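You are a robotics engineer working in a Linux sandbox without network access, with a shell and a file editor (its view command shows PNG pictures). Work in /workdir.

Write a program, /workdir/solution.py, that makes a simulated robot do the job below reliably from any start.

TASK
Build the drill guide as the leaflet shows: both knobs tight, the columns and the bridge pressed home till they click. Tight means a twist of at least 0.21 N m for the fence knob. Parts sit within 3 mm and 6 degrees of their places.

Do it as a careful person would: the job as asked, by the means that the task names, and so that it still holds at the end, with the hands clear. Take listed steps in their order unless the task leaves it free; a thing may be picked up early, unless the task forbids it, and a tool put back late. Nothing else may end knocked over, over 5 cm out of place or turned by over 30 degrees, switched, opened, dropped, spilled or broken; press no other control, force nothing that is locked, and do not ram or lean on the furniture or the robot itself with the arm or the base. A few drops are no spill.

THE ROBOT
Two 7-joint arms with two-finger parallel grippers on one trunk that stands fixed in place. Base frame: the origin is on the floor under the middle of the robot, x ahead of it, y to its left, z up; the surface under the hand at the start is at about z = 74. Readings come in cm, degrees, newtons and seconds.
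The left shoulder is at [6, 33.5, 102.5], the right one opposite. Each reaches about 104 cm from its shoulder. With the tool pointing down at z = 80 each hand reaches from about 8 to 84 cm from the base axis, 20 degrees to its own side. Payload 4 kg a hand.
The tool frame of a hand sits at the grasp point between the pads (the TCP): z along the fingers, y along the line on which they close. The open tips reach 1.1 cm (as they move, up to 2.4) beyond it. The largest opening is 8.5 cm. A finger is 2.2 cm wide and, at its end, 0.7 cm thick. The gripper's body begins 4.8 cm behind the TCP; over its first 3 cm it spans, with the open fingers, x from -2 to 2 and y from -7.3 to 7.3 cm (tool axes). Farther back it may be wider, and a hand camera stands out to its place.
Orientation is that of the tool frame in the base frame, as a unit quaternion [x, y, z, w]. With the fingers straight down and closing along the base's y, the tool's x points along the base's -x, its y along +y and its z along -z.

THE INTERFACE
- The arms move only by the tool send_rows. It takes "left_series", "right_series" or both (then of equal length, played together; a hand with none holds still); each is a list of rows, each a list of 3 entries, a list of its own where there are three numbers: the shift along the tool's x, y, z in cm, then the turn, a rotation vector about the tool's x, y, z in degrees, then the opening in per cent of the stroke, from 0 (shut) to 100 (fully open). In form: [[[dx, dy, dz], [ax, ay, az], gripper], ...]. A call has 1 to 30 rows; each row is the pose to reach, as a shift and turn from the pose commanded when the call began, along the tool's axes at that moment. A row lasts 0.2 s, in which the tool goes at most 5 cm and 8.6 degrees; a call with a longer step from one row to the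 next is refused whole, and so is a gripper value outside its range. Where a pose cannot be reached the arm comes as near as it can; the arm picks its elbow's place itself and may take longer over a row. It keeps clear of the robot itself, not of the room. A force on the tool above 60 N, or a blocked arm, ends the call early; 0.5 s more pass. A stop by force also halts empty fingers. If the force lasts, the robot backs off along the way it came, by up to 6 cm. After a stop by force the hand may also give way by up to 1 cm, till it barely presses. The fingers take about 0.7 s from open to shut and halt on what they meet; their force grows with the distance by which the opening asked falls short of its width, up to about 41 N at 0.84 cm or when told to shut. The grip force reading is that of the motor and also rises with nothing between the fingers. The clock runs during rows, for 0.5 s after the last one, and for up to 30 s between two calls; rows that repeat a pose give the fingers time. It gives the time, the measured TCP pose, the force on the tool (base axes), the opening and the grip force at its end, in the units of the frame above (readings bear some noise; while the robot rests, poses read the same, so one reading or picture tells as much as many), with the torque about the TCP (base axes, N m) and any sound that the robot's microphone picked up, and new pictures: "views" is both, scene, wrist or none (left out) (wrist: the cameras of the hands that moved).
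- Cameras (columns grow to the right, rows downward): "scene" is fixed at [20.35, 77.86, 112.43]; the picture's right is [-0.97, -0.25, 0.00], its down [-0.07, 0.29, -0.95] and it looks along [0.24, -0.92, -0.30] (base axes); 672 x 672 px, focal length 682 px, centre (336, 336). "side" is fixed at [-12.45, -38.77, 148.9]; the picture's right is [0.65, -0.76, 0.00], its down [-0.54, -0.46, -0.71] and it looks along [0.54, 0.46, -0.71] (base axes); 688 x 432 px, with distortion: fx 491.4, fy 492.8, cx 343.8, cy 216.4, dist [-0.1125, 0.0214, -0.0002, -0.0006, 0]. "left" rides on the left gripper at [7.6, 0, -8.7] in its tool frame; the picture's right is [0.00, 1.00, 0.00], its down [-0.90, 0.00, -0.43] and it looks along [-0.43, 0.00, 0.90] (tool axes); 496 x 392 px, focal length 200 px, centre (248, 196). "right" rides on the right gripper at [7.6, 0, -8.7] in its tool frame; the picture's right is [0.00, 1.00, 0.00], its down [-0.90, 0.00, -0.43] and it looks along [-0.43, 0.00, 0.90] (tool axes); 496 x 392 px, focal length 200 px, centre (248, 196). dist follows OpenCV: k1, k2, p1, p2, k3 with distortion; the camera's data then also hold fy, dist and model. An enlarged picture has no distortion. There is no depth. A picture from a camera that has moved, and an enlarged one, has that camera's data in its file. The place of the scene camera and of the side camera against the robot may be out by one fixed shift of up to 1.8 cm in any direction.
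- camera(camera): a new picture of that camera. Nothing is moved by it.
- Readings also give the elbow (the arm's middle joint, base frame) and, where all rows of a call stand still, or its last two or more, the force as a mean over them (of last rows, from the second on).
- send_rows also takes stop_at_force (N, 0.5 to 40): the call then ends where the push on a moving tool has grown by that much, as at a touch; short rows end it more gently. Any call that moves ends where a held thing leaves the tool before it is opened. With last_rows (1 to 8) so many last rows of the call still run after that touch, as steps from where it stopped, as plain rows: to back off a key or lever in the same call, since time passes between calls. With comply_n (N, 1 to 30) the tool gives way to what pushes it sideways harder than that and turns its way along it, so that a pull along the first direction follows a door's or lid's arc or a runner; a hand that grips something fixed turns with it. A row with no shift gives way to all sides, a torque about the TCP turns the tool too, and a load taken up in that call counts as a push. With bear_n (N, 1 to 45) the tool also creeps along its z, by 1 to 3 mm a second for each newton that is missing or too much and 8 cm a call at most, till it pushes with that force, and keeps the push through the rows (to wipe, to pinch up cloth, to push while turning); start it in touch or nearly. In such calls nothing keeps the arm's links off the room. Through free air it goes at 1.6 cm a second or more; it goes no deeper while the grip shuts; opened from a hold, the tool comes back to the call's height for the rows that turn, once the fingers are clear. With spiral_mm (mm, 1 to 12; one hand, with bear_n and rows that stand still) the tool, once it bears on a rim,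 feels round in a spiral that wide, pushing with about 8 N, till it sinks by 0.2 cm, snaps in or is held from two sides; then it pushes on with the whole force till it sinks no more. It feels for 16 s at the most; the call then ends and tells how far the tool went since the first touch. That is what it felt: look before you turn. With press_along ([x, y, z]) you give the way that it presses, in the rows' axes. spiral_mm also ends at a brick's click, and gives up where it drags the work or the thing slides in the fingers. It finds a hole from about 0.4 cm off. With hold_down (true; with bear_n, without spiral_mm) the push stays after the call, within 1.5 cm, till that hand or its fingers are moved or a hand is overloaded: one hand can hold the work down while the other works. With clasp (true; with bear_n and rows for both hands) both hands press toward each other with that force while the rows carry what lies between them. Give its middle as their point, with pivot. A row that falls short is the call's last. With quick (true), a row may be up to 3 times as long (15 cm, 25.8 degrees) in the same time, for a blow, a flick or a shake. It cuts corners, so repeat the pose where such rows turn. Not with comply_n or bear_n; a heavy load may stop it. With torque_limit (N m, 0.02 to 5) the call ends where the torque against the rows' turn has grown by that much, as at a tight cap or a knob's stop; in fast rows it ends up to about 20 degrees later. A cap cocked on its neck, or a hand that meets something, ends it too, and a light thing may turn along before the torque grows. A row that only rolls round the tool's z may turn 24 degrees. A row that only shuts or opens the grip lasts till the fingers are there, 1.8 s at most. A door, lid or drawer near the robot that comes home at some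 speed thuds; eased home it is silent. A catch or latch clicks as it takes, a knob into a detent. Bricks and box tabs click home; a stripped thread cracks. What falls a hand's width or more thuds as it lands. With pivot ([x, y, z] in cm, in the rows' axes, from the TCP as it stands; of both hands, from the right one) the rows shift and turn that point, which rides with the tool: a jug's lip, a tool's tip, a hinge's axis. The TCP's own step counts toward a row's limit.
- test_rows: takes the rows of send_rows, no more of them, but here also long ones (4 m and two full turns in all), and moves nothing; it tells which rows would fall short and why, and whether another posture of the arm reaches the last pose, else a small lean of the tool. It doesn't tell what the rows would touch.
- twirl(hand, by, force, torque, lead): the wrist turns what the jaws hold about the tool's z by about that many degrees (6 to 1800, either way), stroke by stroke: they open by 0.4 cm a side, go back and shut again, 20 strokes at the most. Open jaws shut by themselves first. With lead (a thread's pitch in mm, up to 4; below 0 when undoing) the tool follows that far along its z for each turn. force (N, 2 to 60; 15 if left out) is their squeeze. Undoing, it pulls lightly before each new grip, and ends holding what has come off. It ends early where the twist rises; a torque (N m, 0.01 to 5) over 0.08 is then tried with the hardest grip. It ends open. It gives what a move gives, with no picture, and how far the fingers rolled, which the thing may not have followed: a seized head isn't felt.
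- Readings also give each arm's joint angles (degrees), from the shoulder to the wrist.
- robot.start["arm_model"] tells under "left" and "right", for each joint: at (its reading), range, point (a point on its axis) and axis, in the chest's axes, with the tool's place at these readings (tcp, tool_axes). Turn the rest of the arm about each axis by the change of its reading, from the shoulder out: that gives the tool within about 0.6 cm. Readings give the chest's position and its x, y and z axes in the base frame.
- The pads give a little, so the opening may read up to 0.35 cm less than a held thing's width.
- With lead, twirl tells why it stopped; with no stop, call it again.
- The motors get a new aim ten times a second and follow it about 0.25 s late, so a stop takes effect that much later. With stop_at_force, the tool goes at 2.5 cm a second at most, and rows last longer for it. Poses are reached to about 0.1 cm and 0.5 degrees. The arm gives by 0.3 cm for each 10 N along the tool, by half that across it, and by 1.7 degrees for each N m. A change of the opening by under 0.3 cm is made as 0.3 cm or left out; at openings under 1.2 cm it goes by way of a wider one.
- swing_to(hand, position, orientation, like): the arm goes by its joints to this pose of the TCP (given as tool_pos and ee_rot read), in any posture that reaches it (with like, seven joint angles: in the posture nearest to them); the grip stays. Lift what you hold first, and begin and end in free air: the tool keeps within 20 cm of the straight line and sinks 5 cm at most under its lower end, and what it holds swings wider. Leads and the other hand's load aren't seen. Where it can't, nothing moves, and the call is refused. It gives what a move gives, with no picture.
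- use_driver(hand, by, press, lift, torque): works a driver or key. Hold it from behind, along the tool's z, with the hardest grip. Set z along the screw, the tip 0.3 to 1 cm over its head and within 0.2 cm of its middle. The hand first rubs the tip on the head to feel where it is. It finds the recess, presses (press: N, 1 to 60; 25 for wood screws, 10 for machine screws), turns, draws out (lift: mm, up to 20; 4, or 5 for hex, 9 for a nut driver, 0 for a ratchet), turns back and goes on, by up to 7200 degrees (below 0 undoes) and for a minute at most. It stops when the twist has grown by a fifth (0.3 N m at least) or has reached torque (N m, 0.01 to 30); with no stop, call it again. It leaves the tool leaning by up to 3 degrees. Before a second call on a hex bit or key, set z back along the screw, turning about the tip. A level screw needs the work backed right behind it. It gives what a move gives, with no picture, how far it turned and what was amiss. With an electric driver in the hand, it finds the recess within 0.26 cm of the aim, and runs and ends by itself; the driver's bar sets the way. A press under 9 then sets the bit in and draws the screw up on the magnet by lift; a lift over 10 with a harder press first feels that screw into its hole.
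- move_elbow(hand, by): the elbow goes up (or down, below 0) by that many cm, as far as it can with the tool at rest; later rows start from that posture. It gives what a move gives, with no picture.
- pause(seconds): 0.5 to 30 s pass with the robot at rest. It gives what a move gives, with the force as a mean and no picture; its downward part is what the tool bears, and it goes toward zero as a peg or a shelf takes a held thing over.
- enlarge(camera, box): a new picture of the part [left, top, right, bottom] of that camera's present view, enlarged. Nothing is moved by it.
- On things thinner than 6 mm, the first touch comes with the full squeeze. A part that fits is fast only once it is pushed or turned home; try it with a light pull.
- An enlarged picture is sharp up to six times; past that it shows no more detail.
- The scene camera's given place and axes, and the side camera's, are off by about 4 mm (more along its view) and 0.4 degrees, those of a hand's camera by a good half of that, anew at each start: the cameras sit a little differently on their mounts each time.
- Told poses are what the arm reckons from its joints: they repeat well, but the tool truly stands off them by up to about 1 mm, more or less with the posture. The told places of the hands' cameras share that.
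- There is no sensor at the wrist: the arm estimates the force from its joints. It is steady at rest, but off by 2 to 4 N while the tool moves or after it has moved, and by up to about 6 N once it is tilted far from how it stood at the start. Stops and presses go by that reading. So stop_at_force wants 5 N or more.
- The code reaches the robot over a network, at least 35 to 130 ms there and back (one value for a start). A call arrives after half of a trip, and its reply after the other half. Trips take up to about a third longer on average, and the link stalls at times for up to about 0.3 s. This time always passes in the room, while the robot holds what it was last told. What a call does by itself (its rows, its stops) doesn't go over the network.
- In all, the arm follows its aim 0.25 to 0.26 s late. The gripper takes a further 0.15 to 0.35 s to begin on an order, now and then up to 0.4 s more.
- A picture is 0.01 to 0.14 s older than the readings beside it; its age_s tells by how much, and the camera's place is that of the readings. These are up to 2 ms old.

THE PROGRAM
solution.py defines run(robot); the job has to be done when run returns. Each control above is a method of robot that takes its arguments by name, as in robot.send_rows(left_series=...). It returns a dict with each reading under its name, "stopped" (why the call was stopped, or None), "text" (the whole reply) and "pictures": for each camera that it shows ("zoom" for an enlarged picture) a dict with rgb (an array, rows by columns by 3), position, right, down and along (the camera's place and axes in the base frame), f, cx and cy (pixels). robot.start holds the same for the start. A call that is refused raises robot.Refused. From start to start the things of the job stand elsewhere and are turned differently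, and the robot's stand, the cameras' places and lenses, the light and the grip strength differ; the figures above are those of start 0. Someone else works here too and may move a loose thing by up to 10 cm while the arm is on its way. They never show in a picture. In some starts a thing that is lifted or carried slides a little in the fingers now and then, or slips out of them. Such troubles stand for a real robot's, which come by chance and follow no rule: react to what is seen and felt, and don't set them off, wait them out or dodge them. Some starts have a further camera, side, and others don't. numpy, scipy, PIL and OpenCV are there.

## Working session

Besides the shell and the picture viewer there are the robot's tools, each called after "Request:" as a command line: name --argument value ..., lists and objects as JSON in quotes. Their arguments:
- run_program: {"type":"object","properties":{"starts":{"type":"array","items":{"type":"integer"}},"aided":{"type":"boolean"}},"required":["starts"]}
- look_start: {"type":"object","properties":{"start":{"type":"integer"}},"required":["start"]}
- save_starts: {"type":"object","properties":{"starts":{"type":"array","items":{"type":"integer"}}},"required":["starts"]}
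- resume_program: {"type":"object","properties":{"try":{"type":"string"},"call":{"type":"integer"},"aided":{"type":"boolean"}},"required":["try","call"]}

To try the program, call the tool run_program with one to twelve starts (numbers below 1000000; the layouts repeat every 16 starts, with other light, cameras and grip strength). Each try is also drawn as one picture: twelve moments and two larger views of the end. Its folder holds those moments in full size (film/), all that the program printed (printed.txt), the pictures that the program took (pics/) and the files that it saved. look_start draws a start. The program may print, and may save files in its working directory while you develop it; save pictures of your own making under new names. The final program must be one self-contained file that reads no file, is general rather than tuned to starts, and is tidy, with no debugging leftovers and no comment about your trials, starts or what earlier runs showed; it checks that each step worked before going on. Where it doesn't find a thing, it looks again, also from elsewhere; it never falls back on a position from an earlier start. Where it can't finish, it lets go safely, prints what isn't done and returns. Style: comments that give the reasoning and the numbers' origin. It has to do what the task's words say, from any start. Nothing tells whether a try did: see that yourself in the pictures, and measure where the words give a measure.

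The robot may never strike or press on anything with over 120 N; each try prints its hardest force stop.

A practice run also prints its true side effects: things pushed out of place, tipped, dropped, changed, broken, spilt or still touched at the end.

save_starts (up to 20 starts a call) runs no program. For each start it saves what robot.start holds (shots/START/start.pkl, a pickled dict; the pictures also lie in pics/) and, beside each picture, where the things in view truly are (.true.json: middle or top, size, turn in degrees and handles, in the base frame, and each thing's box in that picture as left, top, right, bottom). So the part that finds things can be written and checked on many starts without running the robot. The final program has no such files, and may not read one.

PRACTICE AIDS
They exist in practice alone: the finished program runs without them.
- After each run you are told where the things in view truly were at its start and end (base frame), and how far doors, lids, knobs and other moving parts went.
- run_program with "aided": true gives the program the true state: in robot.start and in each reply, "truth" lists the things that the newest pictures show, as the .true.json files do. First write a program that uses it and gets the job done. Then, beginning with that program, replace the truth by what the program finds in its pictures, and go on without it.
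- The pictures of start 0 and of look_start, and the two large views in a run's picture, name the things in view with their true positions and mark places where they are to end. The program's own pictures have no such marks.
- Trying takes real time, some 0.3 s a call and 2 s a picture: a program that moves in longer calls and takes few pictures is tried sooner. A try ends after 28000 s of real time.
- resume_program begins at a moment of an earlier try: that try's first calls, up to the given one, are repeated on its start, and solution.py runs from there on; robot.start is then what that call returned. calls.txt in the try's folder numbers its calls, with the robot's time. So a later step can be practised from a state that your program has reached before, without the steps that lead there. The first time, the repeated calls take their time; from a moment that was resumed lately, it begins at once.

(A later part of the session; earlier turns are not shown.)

```bash
cd /workdir; cat runs/011_start13/printed.txt | cut -c1-330 | head -30
```

```text
220.4 r [14, 53, -44, 83, 40, 59, -57] [48.19, 0.47, 81.28] F [2.6, -0.6, -0.5] M [0.21, 0.39, 0.04] w 3.88 0.1 roll -170
223.1 r [5, 66, -70, 83, 62, 74, 59] [48.16, 0.4, 81.19] F [1.9, -1.4, 0.4] M [0.34, 0.3, 0.02] w 3.88 0.0 roll -130
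224.3 r [5, 66, -70, 83, 62, 74, 58] [48.17, 0.45, 81.24] F [1.3, -1.4, 0.8] M [0.34, 0.19, 0.0] w 2.88 30.9 err [0.01 0.05 0.05] [-0.   0.  -0.1]
227.0 r [66, 54, 53, 87, -48, 63, -31] [48.05, 0.47, 81.18] F [1.4, -1.8, -0.9] M [0.34, 0.51, 0.02] w 2.88 30.7 roll 170
229.8 r [75, 74, 89, 87, -75, 90, -148] [48.12, 0.39, 81.16] F [1.5, -0.6, 0.7] M [0.12, 0.21, -0.06] w 2.88 30.6 roll 130
231.0 r [75, 74, 88, 87, -75, 89, -148] [48.12, 0.4, 81.17] F [1.7, -0.1, 0.7] M [0.11, 0.24, -0.06] w 3.84 0.1 err [0.   0.01 0.01] [0. 0. 0.]
234.0 r [20, 49, -31, 84, 28, 54, -49] [48.18, 0.47, 81.2] F [2.5, -1.1, -1.0] M [0.29, 0.22, 0.04] w 3.84 0.1 roll -170
236.3 r [5, 67, -72, 83, 64, 75, 37] [48.19, 0.43, 81.23] F [2.7, -0.7, 0.1] M [0.15, 0.24, -0.07] w 3.84 0.0 roll -110
237.5 r [5, 67, -72, 83, 64, 75, 38] [48.12, 0.37, 81.24] F [1.9, -1.6, -0.5] M [0.07, 0.46, -0.04] w 2.76 30.8 err [-0.07 -0.06  0.01] [0.  0.3 0. ]
239.5 r [5, 67, -72, 83, 64, 75, 38] [48.12, 0.38, 81.23] F [-0.4, -5.2, 15.1] M [0.03, 0.55, -0.09] w 2.76 30.7 err [-0.07 -0.05  0.9 ] [-0.   0.2 -0.2]
240.9 r [6, 66, -69, 83, 62, 74, 26] [48.11, 0.38, 81.22] F [-1.2, -5.6, 16.4] M [0.21, 0.39, -0.16] w 2.76 30.5 roll 12
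   turned [ 0.08 -0.22 11.86] 0
242.3 r [6, 65, -68, 83, 61, 73, 15] [48.1, 0.38, 81.2] F [-1.2, -4.3, 17.1] M [0.11, 0.48, -0.05] w 2.76 30.8 roll 12
   turned [-0.06  0.17 12.07] 0
243.7 r [6, 64, -66, 84, 60, 71, 4] [48.08, 0.38, 81.19] F [-1.4, -5.0, 16.5] M [0.18, 0.5, -0.03] w 2.76 30.7 roll 12
   turned [-2.100e-01  1.000e-02  1.184e+01] 0
245.1 r [7, 63, -64, 84, 59, 70, -7] [48.07, 0.42, 81.14] F [0.6, -5.2, 17.0] M [0.1, 0.72, 0.0] w 2.76 30.5 roll 12
   turned [-0.14 -0.07 12.14] 0
246.7 r [7, 62, -62, 83, 56, 69, -17] [48.08, 0.43, 81.11] F [-3.3, -4.8, 14.3] M [-0.01, 0.16, 0.05] w 2.76 31.1 roll 12
   turned [ 0.35 -0.14 11.67] 0
248.1 r [8, 61, -60, 83, 55, 67, -28] [48.09, 0.45, 81.08] F [-0.4, -4.2, 15.1] M [-0.09, 0.7, 0.05] w 2.76 30.8 roll 12
   turned [-0.02  0.04 12.  ] 0
249.5 r [9, 59, -58, 84, 53, 65, -39] [48.17, 0.54, 81.05] F [-0.7, -3.5, 14.0] M [0.07, 0.23, 0.18] w 2.81 30.6 roll 12
   turned [-0.11  0.25 11.47] 0
250.9 r [9, 59, -56, 84, 51, 64, -50] [48.19, 0.56, 81.0] F [0.2, -3.8, 13.6] M [0.15, 0.24, 0.39] w 2.81 30.7 roll 12
   turned [2.200e-01 1.000e-02 1.224e+01] 0
252.5 r [10, 57, -53, 84, 49, 63, -61] [48.26, 0.57, 80.85] F [3.3, 0.0, 8.6] M [0.09, 0.48, 0.42] w 2.88 31.1 roll 12
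   turned [-0.25  0.02 12.21] 0
253.9 r [11, 57, -51, 84, 47, 61, -72] [48.23, 0.54, 80.73] F [2.5, -0.3, 8.5] M [0.01, 0.26, 0.14] w 2.84 31.2 roll 12
   turned [ 0.35 -0.14 12.29] 0
```

```bash
cd /workdir; ls -la . dev; cat dev/a_geom.py
```

```text
.:
total 22288
drwxr-xr-x  7 agent agent    4096 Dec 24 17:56 .
drwxr-xr-x 22 root  root     4096 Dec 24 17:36 ..
drwxr-xr-x  2 agent agent    4096 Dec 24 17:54 dev
-rw-r--r--  1 agent agent 2576779 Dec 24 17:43 leaflet.png
-rw-r--r--  1 agent agent 3042855 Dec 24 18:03 m1.png
-rw-r--r--  1 agent agent 2008051 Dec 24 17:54 m2.png
-rw-r--r--  1 agent agent 6326099 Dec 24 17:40 m_scene.png
-rw-r--r--  1 agent agent 4437584 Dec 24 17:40 m_w0.png
-rw-r--r--  1 agent agent 4372929 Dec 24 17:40 m_w1.png
drwxr-xr-x  2 agent agent    4096 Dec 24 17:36 pics
drwxr-xr-x 12 agent agent    4096 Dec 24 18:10 runs
drwxr-xr-x 18 agent agent    4096 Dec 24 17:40 shots
-rw-r--r--  1 agent agent     637 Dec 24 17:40 show_truth.py
-rw-r--r--  1 agent agent    4622 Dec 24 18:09 solution.py
drwxr-xr-x  3 agent agent    4096 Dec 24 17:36 start0

dev:
total 72
drwxr-xr-x 2 agent agent 4096 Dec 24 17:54 .
drwxr-xr-x 7 agent agent 4096 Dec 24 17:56 ..
-rw-r--r-- 1 agent agent  278 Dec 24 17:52 M13left.pkl
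-rw-r--r-- 1 agent agent  278 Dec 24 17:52 M13right.pkl
-rw-r--r-- 1 agent agent 8891 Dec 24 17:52 a_geom.py
-rw-r--r-- 1 agent agent  291 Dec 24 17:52 b_parts.py
-rw-r--r-- 1 agent agent 7230 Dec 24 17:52 c_fit.py
-rw-r--r-- 1 agent agent  701 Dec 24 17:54 dv.py
-rw-r--r-- 1 agent agent 1594 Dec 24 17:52 kin.py
-rw-r--r-- 1 agent agent  983 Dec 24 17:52 kin_body.py
-rw-r--r-- 1 agent agent 1960 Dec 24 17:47 meas.py
-rw-r--r-- 1 agent agent  464 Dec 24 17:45 mont.py
-rw-r--r-- 1 agent agent 3775 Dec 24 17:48 probe_lib.py
-rw-r--r-- 1 agent agent 1663 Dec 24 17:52 t_cal.py
-rw-r--r-- 1 agent agent 3852 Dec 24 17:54 t_dims.py
import itertools

import cv2
import numpy as np
from scipy import ndimage
from scipy.spatial.transform import Rotation

UP = np.array([0.0, 0.0, 1.0])


# ---------------------------------------------------------------------------
# Poses (4 x 4 matrices; cm and degrees throughout)
# ---------------------------------------------------------------------------

def norm(v):
    return np.linalg.norm(v, axis=-1)


def unit(v):
    v = np.asarray(v, float)
    return v / np.maximum(norm(v), 1e-9)[..., None]


def rot(vector):
    return Rotation.from_rotvec(np.radians(vector)).as_matrix()


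def rotvec(R):
    return np.degrees(Rotation.from_matrix(R).as_rotvec())


def rot_z(angle):
    return rot(np.multiply.outer(angle, UP))


def rot_between(a, b):
    """The shortest turn that takes direction a to direction b."""
    axis = np.cross(a, b)
    angle = np.degrees(np.arctan2(norm(axis), np.dot(a, b)))
    if norm(axis) < 1e-6:
        axis = np.cross(a, [0.6, 0.48, 0.64])
    return rot(unit(axis) * angle)


def angle_about(a, b, axis):
    return np.degrees(np.arctan2((np.cross(a, b) * axis).sum(-1), (a * b).sum(-1)))


def wrap(angle):
    return (angle + 180.0) % 360.0 - 180.0


def pose(p=(0, 0, 0), R=np.eye(3)):
    p, R = np.asarray(p, float), np.asarray(R, float)
    T = np.zeros(np.broadcast_shapes(p.shape[:-1], R.shape[:-2]) + (4, 4))
    T[..., :3, :3], T[..., :3, 3], T[..., 3, 3] = R, p, 1.0
    return T


def inv(T):
    return np.linalg.inv(T)


def apply(T, points):
    """Points (n, 3) in the frame T, or in each of a stack of frames."""
    points = np.asarray(points, float)
    if T.ndim == 2:
        return points @ T[:3, :3].T + T[:3, 3]
    return points @ np.swapaxes(T[..., :3, :3], -1, -2) + T[..., None, :3, 3]


def shifted(T, shift):
    T = T.copy()
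    T[..., :3, 3] += shift
    return T


def tilt_of(T):
    return np.degrees(np.arccos(np.clip(T[..., 2, 2], -1, 1)))


def yaw_of(T):
    return np.degrees(np.arctan2(T[1, 0], T[0, 0]))


# ---------------------------------------------------------------------------
# Shapes: one description serves for pictures, for hiding and for clearance
# ---------------------------------------------------------------------------

class Prism:
    """An upright prism on a rounded rectangle; a cylinder is the fully rounded case."""

    def __init__(self, x, y, half_x, half_y, z0, z1, radius=0.0, turn=0.0, chamfer=0.0, paint=True):
        self.centre = np.array([x, y], float)
        self.core = np.array([half_x, half_y], float) - radius
        self.z0, self.z1, self.radius, self.chamfer = z0, z1, radius, chamfer
        self.axes = rot_z(turn)[:2, :2]
        self.paint = paint  # whether it has the colour that the shape is known by

    def across(self, points):
        """Signed distance from the side wall."""
        q = np.abs((points[..., :2] - self.centre) @ self.axes) - self.core
        a, b = q[..., 0], q[..., 1]
        return np.hypot(np.maximum(a, 0), np.maximum(b, 0)) + np.minimum(np.maximum(a, b), 0) - self.radius

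    def along(self, points):
        return np.maximum(self.z0 - points[..., 2], points[..., 2] - self.z1)

    def outline(self, step):
        """Points round the wall, and their outward normals."""
        points, normals = [], []
        corners = self.core * np.array([[1, 1], [-1, 1], [-1, -1], [1, -1]])
        arc = max(2, int(np.ceil(self.radius * np.pi / 2 / step)))
        for k in range(4):
            angles = (k + np.append((np.arange(arc) + 0.5) / arc, 1)) * np.pi / 2
            ways = np.stack([np.cos(angles), np.sin(angles)], -1)
            if self.radius > 0:
                points += list(corners[k] + self.radius * ways[:-1])
                normals += list(ways[:-1])
            side = corners[(k + 1) % 4] - corners[k]
            count = int(round(norm(side) / step))
            for i in range(count):
                points.append(corners[k] + side * (i + 0.5) / count + self.radius * ways[-1])
                normals.append(ways[-1])
        flat = np.zeros((len(points), 1))
        return (np.hstack([np.array(points) @ self.axes.T + self.centre, flat]),
                np.hstack([np.array(normals) @ self.axes.T, flat]))


def disc(diameter, z0, z1, x=0.0, y=0.0, **more):
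    return Prism(x, y, diameter / 2, diameter / 2, z0, z1, diameter / 2, **more)


def box(x0, x1, y0, y1, z0, z1, radius=0.0, **more):
    return Prism((x0 + x1) / 2, (y0 + y1) / 2, abs(x1 - x0) / 2, abs(y1 - y0) / 2, z0, z1, radius, **more)


def bar(a, b, width, z0, z1):
    """A strip with round ends from a to b."""
    a, b = np.array(a, float), np.array(b, float)
    turn = np.degrees(np.arctan2(*(b - a)[::-1]))
    return Prism(*(a + b) / 2, norm(b - a) / 2 + width / 2, width / 2, z0, z1, width / 2, turn)


class Shape:
    """A union of prisms less some bores."""

    def __init__(self, solids, bores=(), step=0.25):
        self.solids, self.bores, self.step = list(solids), list(bores), step
        self._creases = self._skin = None

    def distance(self, points, hollow=True):
        """Signed distance of points from the surface."""
        nearest = np.full(points.shape[:-1], np.inf)
        for s in self.solids:
            a, b = s.across(points), s.along(points)
            d = np.hypot(np.maximum(a, 0), np.maximum(b, 0)) + np.minimum(np.maximum(a, b), 0)
            nearest = np.minimum(nearest, np.maximum(d, (a + b + s.chamfer) * 0.707) if s.chamfer else d)
        for s in self.bores if hollow else ():
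            a, b = s.across(points), s.along(points)
            mouth = np.clip(s.chamfer + b, 0, s.chamfer)
            nearest = np.maximum(nearest, -np.maximum(a - mouth, b - 0.1))
        return nearest

    def creases(self):
        """Points on the sharp edges, with the way that each edge runs."""
        if self._creases is None:
            points, ways = [], []
            for sign, prisms in ((1, self.solids), (-1, self.bores)):
                for s in prisms:
                    p, n = s.outline(self.step)
                    rims = [(s.z0, s.chamfer), (s.z1, s.chamfer)]
                    if s.chamfer:
                        rims += [(s.z0 + s.chamfer, 0), (s.z1 - s.chamfer, 0)]
                    for z, inset in rims:
                        q = p - sign * inset * n + z * UP
                        # Round a true edge, the solid fills more or less than half of a small circle.
                        ring = [np.cos(t) * n + np.sin(t) * UP for t in (np.arange(16) + 0.5) * np.pi / 8]
                        filled = sum((self.distance(q + 0.03 * r) < 0).astype(int) for r in ring)
                        keep = (filled > 0) & (filled < 16) & (np.abs(filled - 8) > 1)
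                        points.append(q[keep])
                        ways.append(np.cross(UP, n)[keep])
            self._creases = np.vstack(points), np.vstack(ways)
        return self._creases

    def flanks(self, eye):
        """Points on the lines where the side walls turn away from an eye."""
        points = [np.zeros((0, 3))]
        for s in self.solids:
            if not hasattr(s, "rim"):
                s.rim = s.outline(0.06 if s.radius else 0.1)[0]
            rays = s.rim[:, :2] - eye[:2]
            ahead = s.centre - eye[:2]
            if s.across(eye) > 0.5:
                bearing = np.arctan2(rays @ [-ahead[1], ahead[0]], rays @ ahead)
                count = max(1, int((s.z1 - s.z0 - 2 * s.chamfer) / self.step))
                heights = s.z0 + s.chamfer + (np.arange(count) + 0.5) / count * (s.z1 - s.z0 - 2 * s.chamfer)
                points += [s.rim[k] + np.outer(heights, UP) for k in (bearing.argmin(), bearing.argmax())]
        return np.vstack(points)

    def skin(self):
        """Points all over the surface, some 3 mm apart, their normals and whether they are painted."""
        if self._skin is None:
            points, normals, painted = [], [], []
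            step = max(0.3, self.step)
            for s in self.solids:
                p, n = s.outline(step)
                count = max(2, int(round((s.z1 - s.z0) / step)))
                walls = [(p + (s.z0 + (i + 0.5) / count * (s.z1 - s.z0)) * UP, n) for i in range(count)]
                xs, ys = (np.arange(p[:, k].min() + step / 3, p[:, k].max(), step) for k in (0, 1))
                grid = np.array([(x, y, 0.0) for x in xs for y in ys]).reshape(-1, 3)
                faces = [(grid + z * UP, np.tile(sign * UP, (len(grid), 1))) for z, sign in ((s.z0, -1), (s.z1, 1))]
                for q, m in walls + faces:
                    keep = (self.distance(q + 0.1 * m) > 0.05) & (self.distance(q - 0.1 * m) < 0)
                    points.append(q[keep])
                    normals.append(m[keep])
                    painted.append(np.full(keep.sum(), s.paint))
            self._skin = np.vstack(points), np.vstack(normals), np.concatenate(painted)
        return self._skin
```

```bash
cd /workdir; cat dev/c_fit.py; cat dev/b_parts.py; cat dev/dv.py; cat dev/kin.py; cat dev/kin_body.py
```

```text
# ---------------------------------------------------------------------------
# Pictures, and fitting a shape's edges to them
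# ---------------------------------------------------------------------------

class View:
    """A picture with its camera; `mount` is the correction to the camera's told pose."""

    def __init__(self, picture, mount=np.eye(4), screens=()):
        self.rgb = np.asarray(picture["rgb"])
        axes = np.stack([picture["right"], picture["down"], picture["along"]], 1)
        u, _, vt = np.linalg.svd(axes)
        self.told = pose(picture["position"], u @ vt)
        self.f, self.middle = picture["f"], np.array([picture["cx"], picture["cy"]]) - 0.5
        self.screens = list(screens)  # (shape, pose) of the own fingers, which hide what is behind them
        self.remount(mount)
        # The root evens out contrast between black and bright parts.
        self.tone = cv2.GaussianBlur(np.sqrt(self.rgb.astype(np.float32) + 8), (0, 0), 0.9)

    def remount(self, mount):
        self.frame = self.told @ mount
        self.eye = self.frame[:3, 3]

    def project(self, points):
        q = (points - self.eye) @ self.frame[:3, :3]
        return self.middle + self.f * q[..., :2] / np.maximum(q[..., 2:], 0.5)

    def rays(self, pixels):
        q = (np.asarray(pixels, float) - self.middle) / self.f
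        return np.concatenate([q, np.ones_like(q[..., :1])], -1) @ self.frame[:3, :3].T

    def on_level(self, pixels, z):
        rays = self.rays(pixels)
        return self.eye + rays * (z - self.eye[2]) / np.minimum(rays[..., 2:], -1e-3)

    def inside(self, pixels, margin=2):
        return ((pixels > margin) & (pixels < np.array(self.rgb.shape[1::-1]) - 1 - margin)).all(-1)

    def scale(self, point):
        """Pixels per cm at a point."""
        return self.f / max((point - self.eye) @ self.frame[:3, 2], 0.5)

    def hidden(self, points, bodies, margin=0.0, first=0.1):
        """Which points lie behind one of the bodies: steps along each ray by the free distance."""
        ways = unit(self.eye - points)
        ends = norm(self.eye - points) - 2.5
        out = np.zeros(len(points), bool)
        for shape, T in bodies:
            p, w = apply(inv(T), points), ways @ T[:3, :3]
            gone = np.full(len(points), first)
            live = np.flatnonzero(~out)
            for _ in range(40):
                if not len(live):
                    break
                d = shape.distance(p[live] + w[live] * gone[live, None]) - margin
                out[live[d < 0]] = True
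                gone[live] += np.maximum(d, 0.06 + 0.08 * gone[live])
                live = live[(d >= 0) & (gone[live] < ends[live])]
        return out


def sample(image, pixels):
    """The image at pixels (..., n, 2), interpolated."""
    flat = pixels.reshape(-1, pixels.shape[-2], 2).astype(np.float32)
    parts = [cv2.remap(image, flat[i:i + 30000], None, cv2.INTER_LINEAR, borderMode=cv2.BORDER_REPLICATE)
             for i in range(0, len(flat), 30000)]
    return np.concatenate(parts).reshape(pixels.shape[:-1] + image.shape[2:])


def seen_edges(shape, T, view, others=()):
    """The shape's edge points that the view can show, in the shape's frame, with their directions."""
    flanks = shape.flanks(apply(inv(T), view.eye))
    points, ways = shape.creases()
    points, ways = np.vstack([points, flanks]), np.vstack([ways, np.tile(UP, (len(flanks), 1))])
    world = apply(T, points)
    keep = view.inside(view.project(world), 4) & (shape.distance(points) > -0.03)
    keep[keep] = ~view.hidden(world[keep], [(shape, T)], -0.015)
    keep[keep] = ~view.hidden(world[keep], view.screens + list(others), 0.08, 0.25)
    return points[keep], ways[keep]


def edge_matches(view, points, ways, reach):
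    """Looks across each edge, `reach` cm either way. Gives the pixel found, the normal and a weight."""
    pixels = view.project(points)
    along = unit(view.project(points + 0.02 * ways) - pixels)
    normals = np.stack([-along[:, 1], along[:, 0]], -1)
    span = max(reach * view.scale(points.mean(0)), 2.0)
    step = max(0.6, span / 14)
    offsets = np.arange(-int(span / step) - 2, int(span / step) + 3) * step
    line = pixels[:, None] + offsets[:, None] * normals[:, None]
    # Averaging along the edge quiets the grain and edges that cross it.
    tones = sum(sample(view.tone, line + k * along[:, None]) for k in (-2.0, 0.0, 2.0)) / 3
    slope = norm(tones[:, 2:] - tones[:, :-2]) / min(2 * step, 2.4)
    a, b, c = slope[:, :-2], slope[:, 1:-1], slope[:, 2:]
    offsets = offsets[2:-2]
    strength = b / (b + 0.35)
    merit = np.where((b >= a) & (b > c), strength * np.exp(-(offsets / span) ** 2), 0)
    best = merit.argmax(1)
    rows = np.arange(len(points))
    a, b, c = a[rows, best], b[rows, best], c[rows, best]
    found = offsets[best] + step * np.clip(0.5 * (a - c) / np.minimum(a - 2 * b + c, -1e-6), -0.5, 0.5)
    weight = np.where((merit[rows, best] > 0) & (b > 0.07), strength[rows, best], 0)
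    return pixels + found[:, None] * normals, normals, weight


def nudged(T, step):
    """T moved by step[:3] and turned about its origin by step[3:]."""
    return pose(T[:3, 3] + step[:3], rot(step[3:]) @ T[:3, :3])


def fit_pose(shape, T, views, slack, others=(), reaches=(0.5, 0.3, 0.2, 0.12, 0.08, 0.06), axes=np.eye(3)):
    """Moves T till the shape's edges lie on those in the views.

    slack: how far T may be out, in cm along and degrees about the three `axes`.
    Gives the pose and the share of the edges that the pictures bear out.
    """
    start, support = T, 0.0
    basis = np.kron(np.eye(2), axes)
    stiffness = basis @ np.diag(1 / np.maximum(slack, 1e-4) ** 2) @ basis.T
    for round_, reach in enumerate(reaches):
        if round_ % 2 == 0:
            edges = [seen_edges(shape, T, view, others) for view in views]
        matches = [(view, p) + edge_matches(view, apply(T, p), w @ T[:3, :3].T, reach)
                   for view, (p, w) in zip(views, edges) if len(p) > 5]
        if not matches:
            return start, 0.0
        for _ in range(3):
            H = stiffness.copy()
            g = stiffness @ np.append(start[:3, 3] - T[:3, 3], rotvec(start[:3, :3] @ T[:3, :3].T))
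            borne = total = 0.0
            for view, p, found, normals, weight in matches:
                world = apply(T, p)
                q = (world - view.eye) @ view.frame[:3, :3]
                miss = ((found - view.project(world)) * normals).sum(1) * q[:, 2] / view.f
                pull = np.column_stack([normals, -(normals * q[:, :2]).sum(1) / q[:, 2]]) @ view.frame[:3, :3].T
                J = np.hstack([pull, np.radians(np.cross(world - T[:3, 3], pull))])
                near = max(0.035, 0.8 / view.scale(T[:3, 3]))
                # Neighbouring points err together, so each counts as good to 1 mm only.
                w = weight / (1 + (miss / max(0.4 * reach, near)) ** 2) ** 2 / 0.1 ** 2
                H += J.T @ (J * w[:, None])
                g += J.T @ (w * miss)
                borne += (weight * np.exp(-0.5 * (miss / near) ** 2)).sum()
                total += len(p)
            T = nudged(T, np.linalg.solve(H, g))
            support = borne / total
    return T, support

BASE = Shape([box(-6, 6, -8.5, 8.5, 0, 1.0, 1.4)] + [disc(3.2, 1.0, 3.6, 1.5, y) for y in (-5.5, 5.5)]
             + [disc(0.58, 1.0, 3.8, -4.4, y) for y in (-3.5, 3.5)],
             [disc(2.1, 0, 1.0, 1.5, 0)] + [disc(1.46, 0, 3.6, 1.5, y, chamfer=0.12) for y in (-5.5, 5.5)], step=0.3)
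import pickle,sys,json,glob,time
for _f in ('a_geom','b_parts','c_fit'): exec(open(f'/workdir/dev/{_f}.py').read())
from meas import load,save,plane
def draw(view,items,scale=1,crop=None,gamma=.75):
    im=cv2.resize((255*(view.rgb/255.)**gamma).astype(np.uint8),None,fx=scale,fy=scale,interpolation=cv2.INTER_CUBIC)
    for shape,T,*col in items:
        p,w=seen_edges(shape,T,view)
        for q in (view.project(apply(T,p))+.5)*scale-.5: cv2.circle(im,(int(q[0]*8),int(q[1]*8)),6,col[0] if col else (255,0,255),-1,cv2.LINE_AA,3)
    return im
def pic_of(v): return dict(position=v.eye,right=v.frame[:3,0],down=v.frame[:3,1],along=v.frame[:3,2],f=v.f,cx=v.middle[0]+.5,cy=v.middle[1]+.5,rgb=v.rgb)
import numpy as np
def unit(v): return v/np.maximum(np.linalg.norm(v,axis=-1,keepdims=True),1e-9)
def turn_about(a,b,axis): return np.degrees(np.arctan2((np.cross(a,b)*axis).sum(-1),(a*b).sum(-1)))
def joints_for(side,p,R,swivel,flip=1):
    S=np.array([6,33.5*side,102.5]); a,b=42.1,31.45
    z=R[...,2]; W=p-30.95*z; d=np.linalg.norm(W-S,axis=-1)[...,None]; e=(W-S)/d
    up=unit([0,0,1.]-e*e[...,2:]); out=np.cross([0,0,1.],e); out=unit(out)*side
    al=(a*a-b*b+d*d)/(2*d); h=np.sqrt(np.maximum(a*a-al*al,1e-3))
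    sw=np.radians(swivel)
    E=S+e*al+h*(up*np.cos(sw)+out*np.sin(sw))
    u=unit(E-S); f=unit(W-E); n=unit(np.cross(u,f)); m=unit(np.cross(f,z))*flip
    k=unit(np.cross([0,0,1.],u))
    j1=-np.degrees(np.arctan2(u[...,1],u[...,0]))*side
    j2=np.degrees(np.arccos(u[...,2]))
    j3=turn_about(k,n,u)*side
    j4=turn_about(u,f,n); j5=turn_about(n,m,f)*side; j6=turn_about(f,z,m); j7=turn_about(m,-R[...,1],z)*side
    return np.stack([j1,j2,j3,j4,j5,j6,j7],-1),E
if __name__=='__main__':
    from probe_lib import *
    for side,p,R,j in [(1,[48.61,24.35,103.81],tool(),[-4.1,19.7,-21.9,85.5,7.4,76.3,161.7]),(-1,[49.82,-21.92,102.13],tool(),[-22.5,33,-61.7,84,29.2,80.2,139.8]),
      (-1,[56.28,-15.04,104.24],tool(180),[17,31,-3,63,1,84,-20]),(1,[33.23,-3.08,95.14],tool(180,-30),[84,19,16,111,33,43,-92]),(-1,[65.99,-11.91,103.04],tool(0,55),[25.2,23.6,-8.1,106.9,93.5,28.2,68.8])]:
        best=min(((np.abs(joints_for(side,np.array(p),R,sw)[0][:2]-j[:2]).sum(),sw) for sw in range(-60,60)))
        print(best[1],np.round(joints_for(side,np.array(p),R,best[1])[0]),j)
import numpy as np
def unit(v): return v/np.maximum(np.linalg.norm(v,axis=-1,keepdims=True),1e-9)
def turn_about(a,b,axis): return np.degrees(np.arctan2((np.cross(a,b)*axis).sum(-1),(a*b).sum(-1)))
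def joints_for(side,p,R,swivel,flip=1):
    S=np.array([6,33.5*side,102.5]); a,b=42.1,31.45
    z=R[...,2]; W=p-30.95*z; d=np.linalg.norm(W-S,axis=-1)[...,None]; e=(W-S)/d
    up=unit([0,0,1.]-e*e[...,2:]); out=np.cross([0,0,1.],e); out=unit(out)*side
    al=(a*a-b*b+d*d)/(2*d); h=np.sqrt(np.maximum(a*a-al*al,1e-3))
    sw=np.radians(swivel)
    E=S+e*al+h*(up*np.cos(sw)+out*np.sin(sw))
    u=unit(E-S); f=unit(W-E); n=unit(np.cross(u,f)); m=unit(np.cross(f,z))*flip
    k=unit(np.cross([0,0,1.],u))
    j1=-np.degrees(np.arctan2(u[...,1],u[...,0]))*side
    j2=np.degrees(np.arccos(u[...,2]))
    j3=turn_about(k,n,u)*side
    j4=turn_about(u,f,n); j5=turn_about(n,m,f)*side; j6=turn_about(f,z,m); j7=turn_about(m,-R[...,1],z)*side
    return np.stack([j1,j2,j3,j4,j5,j6,j7],-1),E
```

```bash
cd /workdir; cat dev/probe_lib.py; cat dev/t_cal.py; cat solution.py | tail -80; cat show_truth.py
```

```text
import numpy as np, pickle
from scipy.spatial.transform import Rotation as Rot
DOWN=np.array([[-1,0,0],[0,1,0],[0,0,-1.]])
def Rz(a): return Rot.from_euler('z',a,degrees=True).as_matrix()
def Ry(a): return Rot.from_euler('y',a,degrees=True).as_matrix()
def tool(yaw=0,tilt=0): return Rz(yaw)@Ry(-tilt)@DOWN
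class P:
    def __init__(s,robot):
        s.robot=robot; s.r=robot.start; s.g={'left':100,'right':100}; s.log=[]
        s.cmd={h:s.pose(h) for h in('left','right')}
        s.truth={}; s.note(robot.start)
    def note(s,r):
        for t in r.get('truth') or []:
            s.truth.setdefault(t['name'],[])
            L=s.truth[t['name']]
            L[:]=[u for u in L if np.linalg.norm(np.array(u['centre'])-t['centre'])>1.0]+[t]
    def pose(s,h):
        r=s.r; return np.array(r[h+'_tool_pos']),Rot.from_quat(r[h+'_ee_rot']).as_matrix()
    def move(s,h,p=None,R=None,g=None,v=3,w=7,hold=0,quiet=False,**k):
        p0,R0=s.cmd[h]
        p=p0 if p is None else np.array(p,float); R=R0 if R is None else R
        if g is not None: s.g[h]=g
        d=R0.T@(p-p0); a=np.degrees(Rot.from_matrix(R0.T@R).as_rotvec())
        n=min(30-hold,int(max(np.linalg.norm(d)/v,np.linalg.norm(a)/w))+1)
        rows=[[list(d*i/n),list(a*i/n),s.g[h]] for i in range(1,n+1)]
        rows+=[rows[-1]]*hold
        s.r=s.robot.send_rows(**{h+'_series':rows},**k); s.note(s.r)
        q,Q=s.pose(h)
        s.cmd[h]=(p,R)
        if s.r['stopped'] or 'bear_n' in k or 'out of reach' in s.r['text']: s.cmd[h]=(q,Q)
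        if not quiet: s.say(h,'err %s %s'%(np.round(q-p,2),np.round(np.degrees(Rot.from_matrix(Q@R.T).as_rotvec()),1)))
        return s.r
    def swing(s,h,p,R,**k):
        try:
            s.r=s.robot.swing_to(hand=h,position=[float(v) for v in p],orientation=[float(v) for v in Rot.from_matrix(R).as_quat()],**k)
            s.cmd[h]=(np.array(p,float),R); q,Q=s.pose(h)
            s.say(h,'swing err %s %s'%(np.round(q-p,2),np.round(np.degrees(Rot.from_matrix(Q@R.T).as_rotvec()),1))); print('   ',s.r[h+'_joint angles']); return True
        except s.robot.Refused as e: print('REFUSED',e); return False
    def shot(s,h,tag=''):
        r=s.robot.camera(camera=h); s.note(r)
        s.log.append(dict(tag=tag,hand=h,pic=r['pictures'][h],poses={k:s.pose(k) for k in('left','right')},truth=r.get('truth'),w={k:s.r[k+'_gripper_width'] for k in('left','right')}))
    def say(s,h,x=''):
        r=s.r
        extra=[l for l in r['text'].split('\n') if not l.startswith(('left_','right_','clock','chest')) and 'joints allow' not in l]
        print('%.1f'%r['clock'],h[0],[int(a) for a in r[h+'_joint angles']],r[h+'_tool_pos'],'F',r[h+'_force'],'M',r[h+'_moment'],'w',r[h+'_gripper_width'],r[h+'_grip_force'],x,*extra)
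    def proj(s,c,X):
        d=np.array(X)-c['position']; z=d@c['along']
        return c['cx']+c['f']*(d@c['right'])/z, c['cy']+c['f']*(d@c['down'])/z, z
    def cam(s,h):
        p,R=s.pose(h)
        return dict(position=p+R@[7.6,0,-8.7],right=R@[0,1,0],down=R@[-.902,0,-.4314],along=R@[-.4314,0,.902],f=200.2,cx=248,cy=196)
    def zoom(s,h,X,size,tag=''):
        u,v,z=s.proj(s.cam(h),X); w=max(41.5,200*size/2/z); hh=w*392/496
        u=min(max(u,w),496-w); v=min(max(v,hh),392-hh)
        r=s.robot.enlarge(camera=h,box=[int(u-w),int(v-hh),int(u+w),int(v+hh)]); s.note(r)
        s.log.append(dict(tag=tag,hand=h,pic=r['pictures']['zoom'],poses={k:s.pose(k) for k in('left','right')},truth=r.get('truth'),w={k:s.r[k+'_gripper_width'] for k in('left','right')}))
        return r
    def look(s,h,X,dist,yaw,tilt,size=None,tag=''):
        R=tool(yaw,tilt); c=np.array(X)-R[:,2]*dist
        s.move(h,c+R@[-7.6,0,8.7],R,hold=1)
        if size: s.zoom(h,X,size,tag)
    def save(s,name='log.pkl'): pickle.dump(s.log,open(name,'wb'))
from dv import *
from scipy.optimize import least_squares
L=load('006_start13')
def mk(d):
    zt,zb,zs,bx,by,sx,sy,db,dh,di,ds,cr=d
    return Shape([box(-6, 6, -8.5, 8.5, 0, zt, cr)] + [disc(db, zt, zb, bx, y) for y in (-by, by)]
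             + [disc(ds, zt, zs, sx, y) for y in (-sy, sy)],
             [disc(dh, 0, zt, bx, 0)] + [disc(di, 0, zb, bx, y, chamfer=0.12) for y in (-by, by)], step=0.3)
for hand in('right','left'):
    V=[View(l['pic']) for l in L if l['tag']=='cal' and l['hand']==hand]
    T=pose([52.5,-3,75.2]); M=np.eye(4)
    d=np.array([1,3.6,3.8,1.5,5.5,-4.4,3.5,3.2,2.1,1.46,.58,1.4])
    for reach in (.6,.4,.25,.15,.1,.07,.06):
        S=mk(d); ms=[]
        for v in V:
            p,w=seen_edges(S,T,v); ms.append((v,p,w)+edge_matches(v,apply(T,p),w@T[:3,:3].T,reach))
        def res(x):
            out=[]
            for v,p,w,f,n,wt in ms:
                v.remount(M@pose(x[:3],rot(x[3:6])))
                X=apply(nudged(T,x[6:]),p); out.append(((f-v.project(X))*n).sum(1)/v.scale(T[:3,3])*np.sqrt(wt))
            return np.concatenate(out)
        r=least_squares(res,np.zeros(12),loss='cauchy',f_scale=reach/4); res(r.x)
        M=M@pose(r.x[:3],rot(r.x[3:6])); T=nudged(T,r.x[6:])
        print(hand,reach,M[:3,3].round(3),rotvec(M[:3,:3]).round(2),T[:3,3].round(3),rotvec(T[:3,:3]).round(2),np.median(abs(r.fun)).round(4))
    for v in V:
        T2,s=fit_pose(S,T,[v],[1,1,1,.01,.01,2],reaches=(.15,.1,.06)); print('  ',(T2[:3,3]-T[:3,3]).round(3),round(yaw_of(T2)-yaw_of(T),2),round(s,2))
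    pickle.dump(M,open(f'M13{hand}.pkl','wb'))
    if hand=='right': save('../m1.png',[draw(V[i],[(S,T)],1.6) for i in (0,4,5,6)])
from scipy.spatial.transform import Rotation as Rot
DOWN=np.array([[-1,0,0],[0,1,0],[0,0,-1.]])
def Rz(a): return Rot.from_euler('z',a,degrees=True).as_matrix()
def Ry(a): return Rot.from_euler('y',a,degrees=True).as_matrix()
def tool(yaw=0,tilt=0): return Rz(yaw)@Ry(-tilt)@DOWN
class P:
    def __init__(s,robot):
        s.robot=robot; s.r=robot.start; s.g={'left':100,'right':100}; s.log=[]
        s.cmd={h:s.pose(h) for h in('left','right')}
        s.truth={}; s.note(robot.start)
    def note(s,r):
        for t in r.get('truth') or []:
            s.truth.setdefault(t['name'],[])
            L=s.truth[t['name']]
            L[:]=[u for u in L if np.linalg.norm(np.array(u['centre'])-t['centre'])>1.0]+[t]
    def pose(s,h):
        r=s.r; return np.array(r[h+'_tool_pos']),Rot.from_quat(r[h+'_ee_rot']).as_matrix()
    def move(s,h,p=None,R=None,g=None,v=3,w=7,hold=0,quiet=False,**k):
        p0,R0=s.cmd[h]
        p=p0 if p is None else np.array(p,float); R=R0 if R is None else R
        if g is not None: s.g[h]=g
        d=R0.T@(p-p0); a=np.degrees(Rot.from_matrix(R0.T@R).as_rotvec())
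        n=min(30-hold,int(max(np.linalg.norm(d)/v,np.linalg.norm(a)/w))+1)
        rows=[[list(d*i/n),list(a*i/n),s.g[h]] for i in range(1,n+1)]
        rows+=[rows[-1]]*hold
        s.r=s.robot.send_rows(**{h+'_series':rows},**k); s.note(s.r)
        q,Q=s.pose(h)
        s.cmd[h]=(p,R)
        if s.r['stopped'] or 'bear_n' in k or 'out of reach' in s.r['text']: s.cmd[h]=(q,Q)
        if not quiet: s.say(h,'err %s %s'%(np.round(q-p,2),np.round(np.degrees(Rot.from_matrix(Q@R.T).as_rotvec()),1)))
        return s.r
    def swing(s,h,p,R,**k):
        try:
            s.r=s.robot.swing_to(hand=h,position=[float(v) for v in p],orientation=[float(v) for v in Rot.from_matrix(R).as_quat()],**k)
            s.cmd[h]=(np.array(p,float),R); q,Q=s.pose(h)
            s.say(h,'swing err %s %s'%(np.round(q-p,2),np.round(np.degrees(Rot.from_matrix(Q@R.T).as_rotvec()),1))); print('   ',s.r[h+'_joint angles']); return True
        except s.robot.Refused as e: print('REFUSED',e); return False
    def shot(s,h,tag=''):
        r=s.robot.camera(camera=h); s.note(r)
        s.log.append(dict(tag=tag,hand=h,pic=r['pictures'][h],poses={k:s.pose(k) for k in('left','right')},truth=r.get('truth'),w={k:s.r[k+'_gripper_width'] for k in('left','right')}))
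    def say(s,h,x=''):
        r=s.r
        extra=[l for l in r['text'].split('\n') if not l.startswith(('left_','right_','clock','chest')) and 'joints allow' not in l]
        print('%.1f'%r['clock'],h[0],[int(a) for a in r[h+'_joint angles']],r[h+'_tool_pos'],'F',r[h+'_force'],'M',r[h+'_moment'],'w',r[h+'_gripper_width'],r[h+'_grip_force'],x,*extra)
    def proj(s,c,X):
        d=np.array(X)-c['position']; z=d@c['along']
        return c['cx']+c['f']*(d@c['right'])/z, c['cy']+c['f']*(d@c['down'])/z, z
    def cam(s,h):
        p,R=s.pose(h)
        return dict(position=p+R@[7.6,0,-8.7],right=R@[0,1,0],down=R@[-.902,0,-.4314],along=R@[-.4314,0,.902],f=200.2,cx=248,cy=196)
    def zoom(s,h,X,size,tag=''):
        u,v,z=s.proj(s.cam(h),X); w=max(41.5,200*size/2/z); hh=w*392/496
        u=min(max(u,w),496-w); v=min(max(v,hh),392-hh)
        r=s.robot.enlarge(camera=h,box=[int(u-w),int(v-hh),int(u+w),int(v+hh)]); s.note(r)
        s.log.append(dict(tag=tag,hand=h,pic=r['pictures']['zoom'],poses={k:s.pose(k) for k in('left','right')},truth=r.get('truth'),w={k:s.r[k+'_gripper_width'] for k in('left','right')}))
        return r
    def look(s,h,X,dist,yaw,tilt,size=None,tag=''):
        R=tool(yaw,tilt); c=np.array(X)-R[:,2]*dist
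        s.move(h,c+R@[-7.6,0,8.7],R,hold=1)
        if size: s.zoom(h,X,size,tag)
    def save(s,name='log.pkl'): pickle.dump(s.log,open(name,'wb'))
def run(robot):
    s=P(robot); h='right'
    s.g[h]=45
    def roll(a,step=24,dz=0,hold=0,**k):
        n=int(np.ceil(abs(a)/step))
        rows=[[[0,0,dz*i/n],[0,0,a*i/n],s.g[h]] for i in range(1,n+1)]; rows+=[rows[-1]]*hold
        s.r=robot.send_rows(right_series=rows,**k); s.cmd[h]=s.pose(h); s.say(h,'roll %s'%a)
    roll(-170); roll(-130)
    s.move(h,g=0)
    roll(170,torque_limit=.3,dz=.04)
    roll(130,torque_limit=.3,dz=.03)
    s.g[h]=45; s.move(h); roll(-170); roll(-110)
    s.move(h,g=0)
    s.move(h,s.cmd[h][0]-[0,0,.9],v=.2,hold=2)
    for i in range(22):
        R0=s.pose(h)[1]
        roll(12,step=6,hold=2); print('   turned',np.degrees(Rot.from_matrix(R0.T@s.pose(h)[1]).as_rotvec()).round(2), s.r['text'].count('crack'))
        if i%4==3: s.shot(h)
    s.g[h]=45; s.move(h);s.move(h,s.cmd[h][0]+[0,0,10],views='wrist')
import json,glob,sys,pickle
for s in map(int,sys.argv[1:]):
    seen={}
    for f in sorted(glob.glob(f'shots/{s}/pics/*.true.json')):
        for t in json.load(open(f))['things']:
            seen[(t['name'],tuple(t.get('centre',[])))]=t
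    d=pickle.load(open(f'shots/{s}/start.pkl','rb'))
    print('START',s,d['left_tool_pos'],d['right_tool_pos'],list(d['pictures']))
    for k in sorted(seen):
        t=seen[k]; print('  ',t['name'],t.get('centre'),t.get('size'),t.get('yaw'),t.get('tilt'),t.get('foot_top_z'),{a:b for a,b in t.items() if a not in('name','centre','size','yaw','tilt','foot_top_z','box','corners','own_corners')})
```

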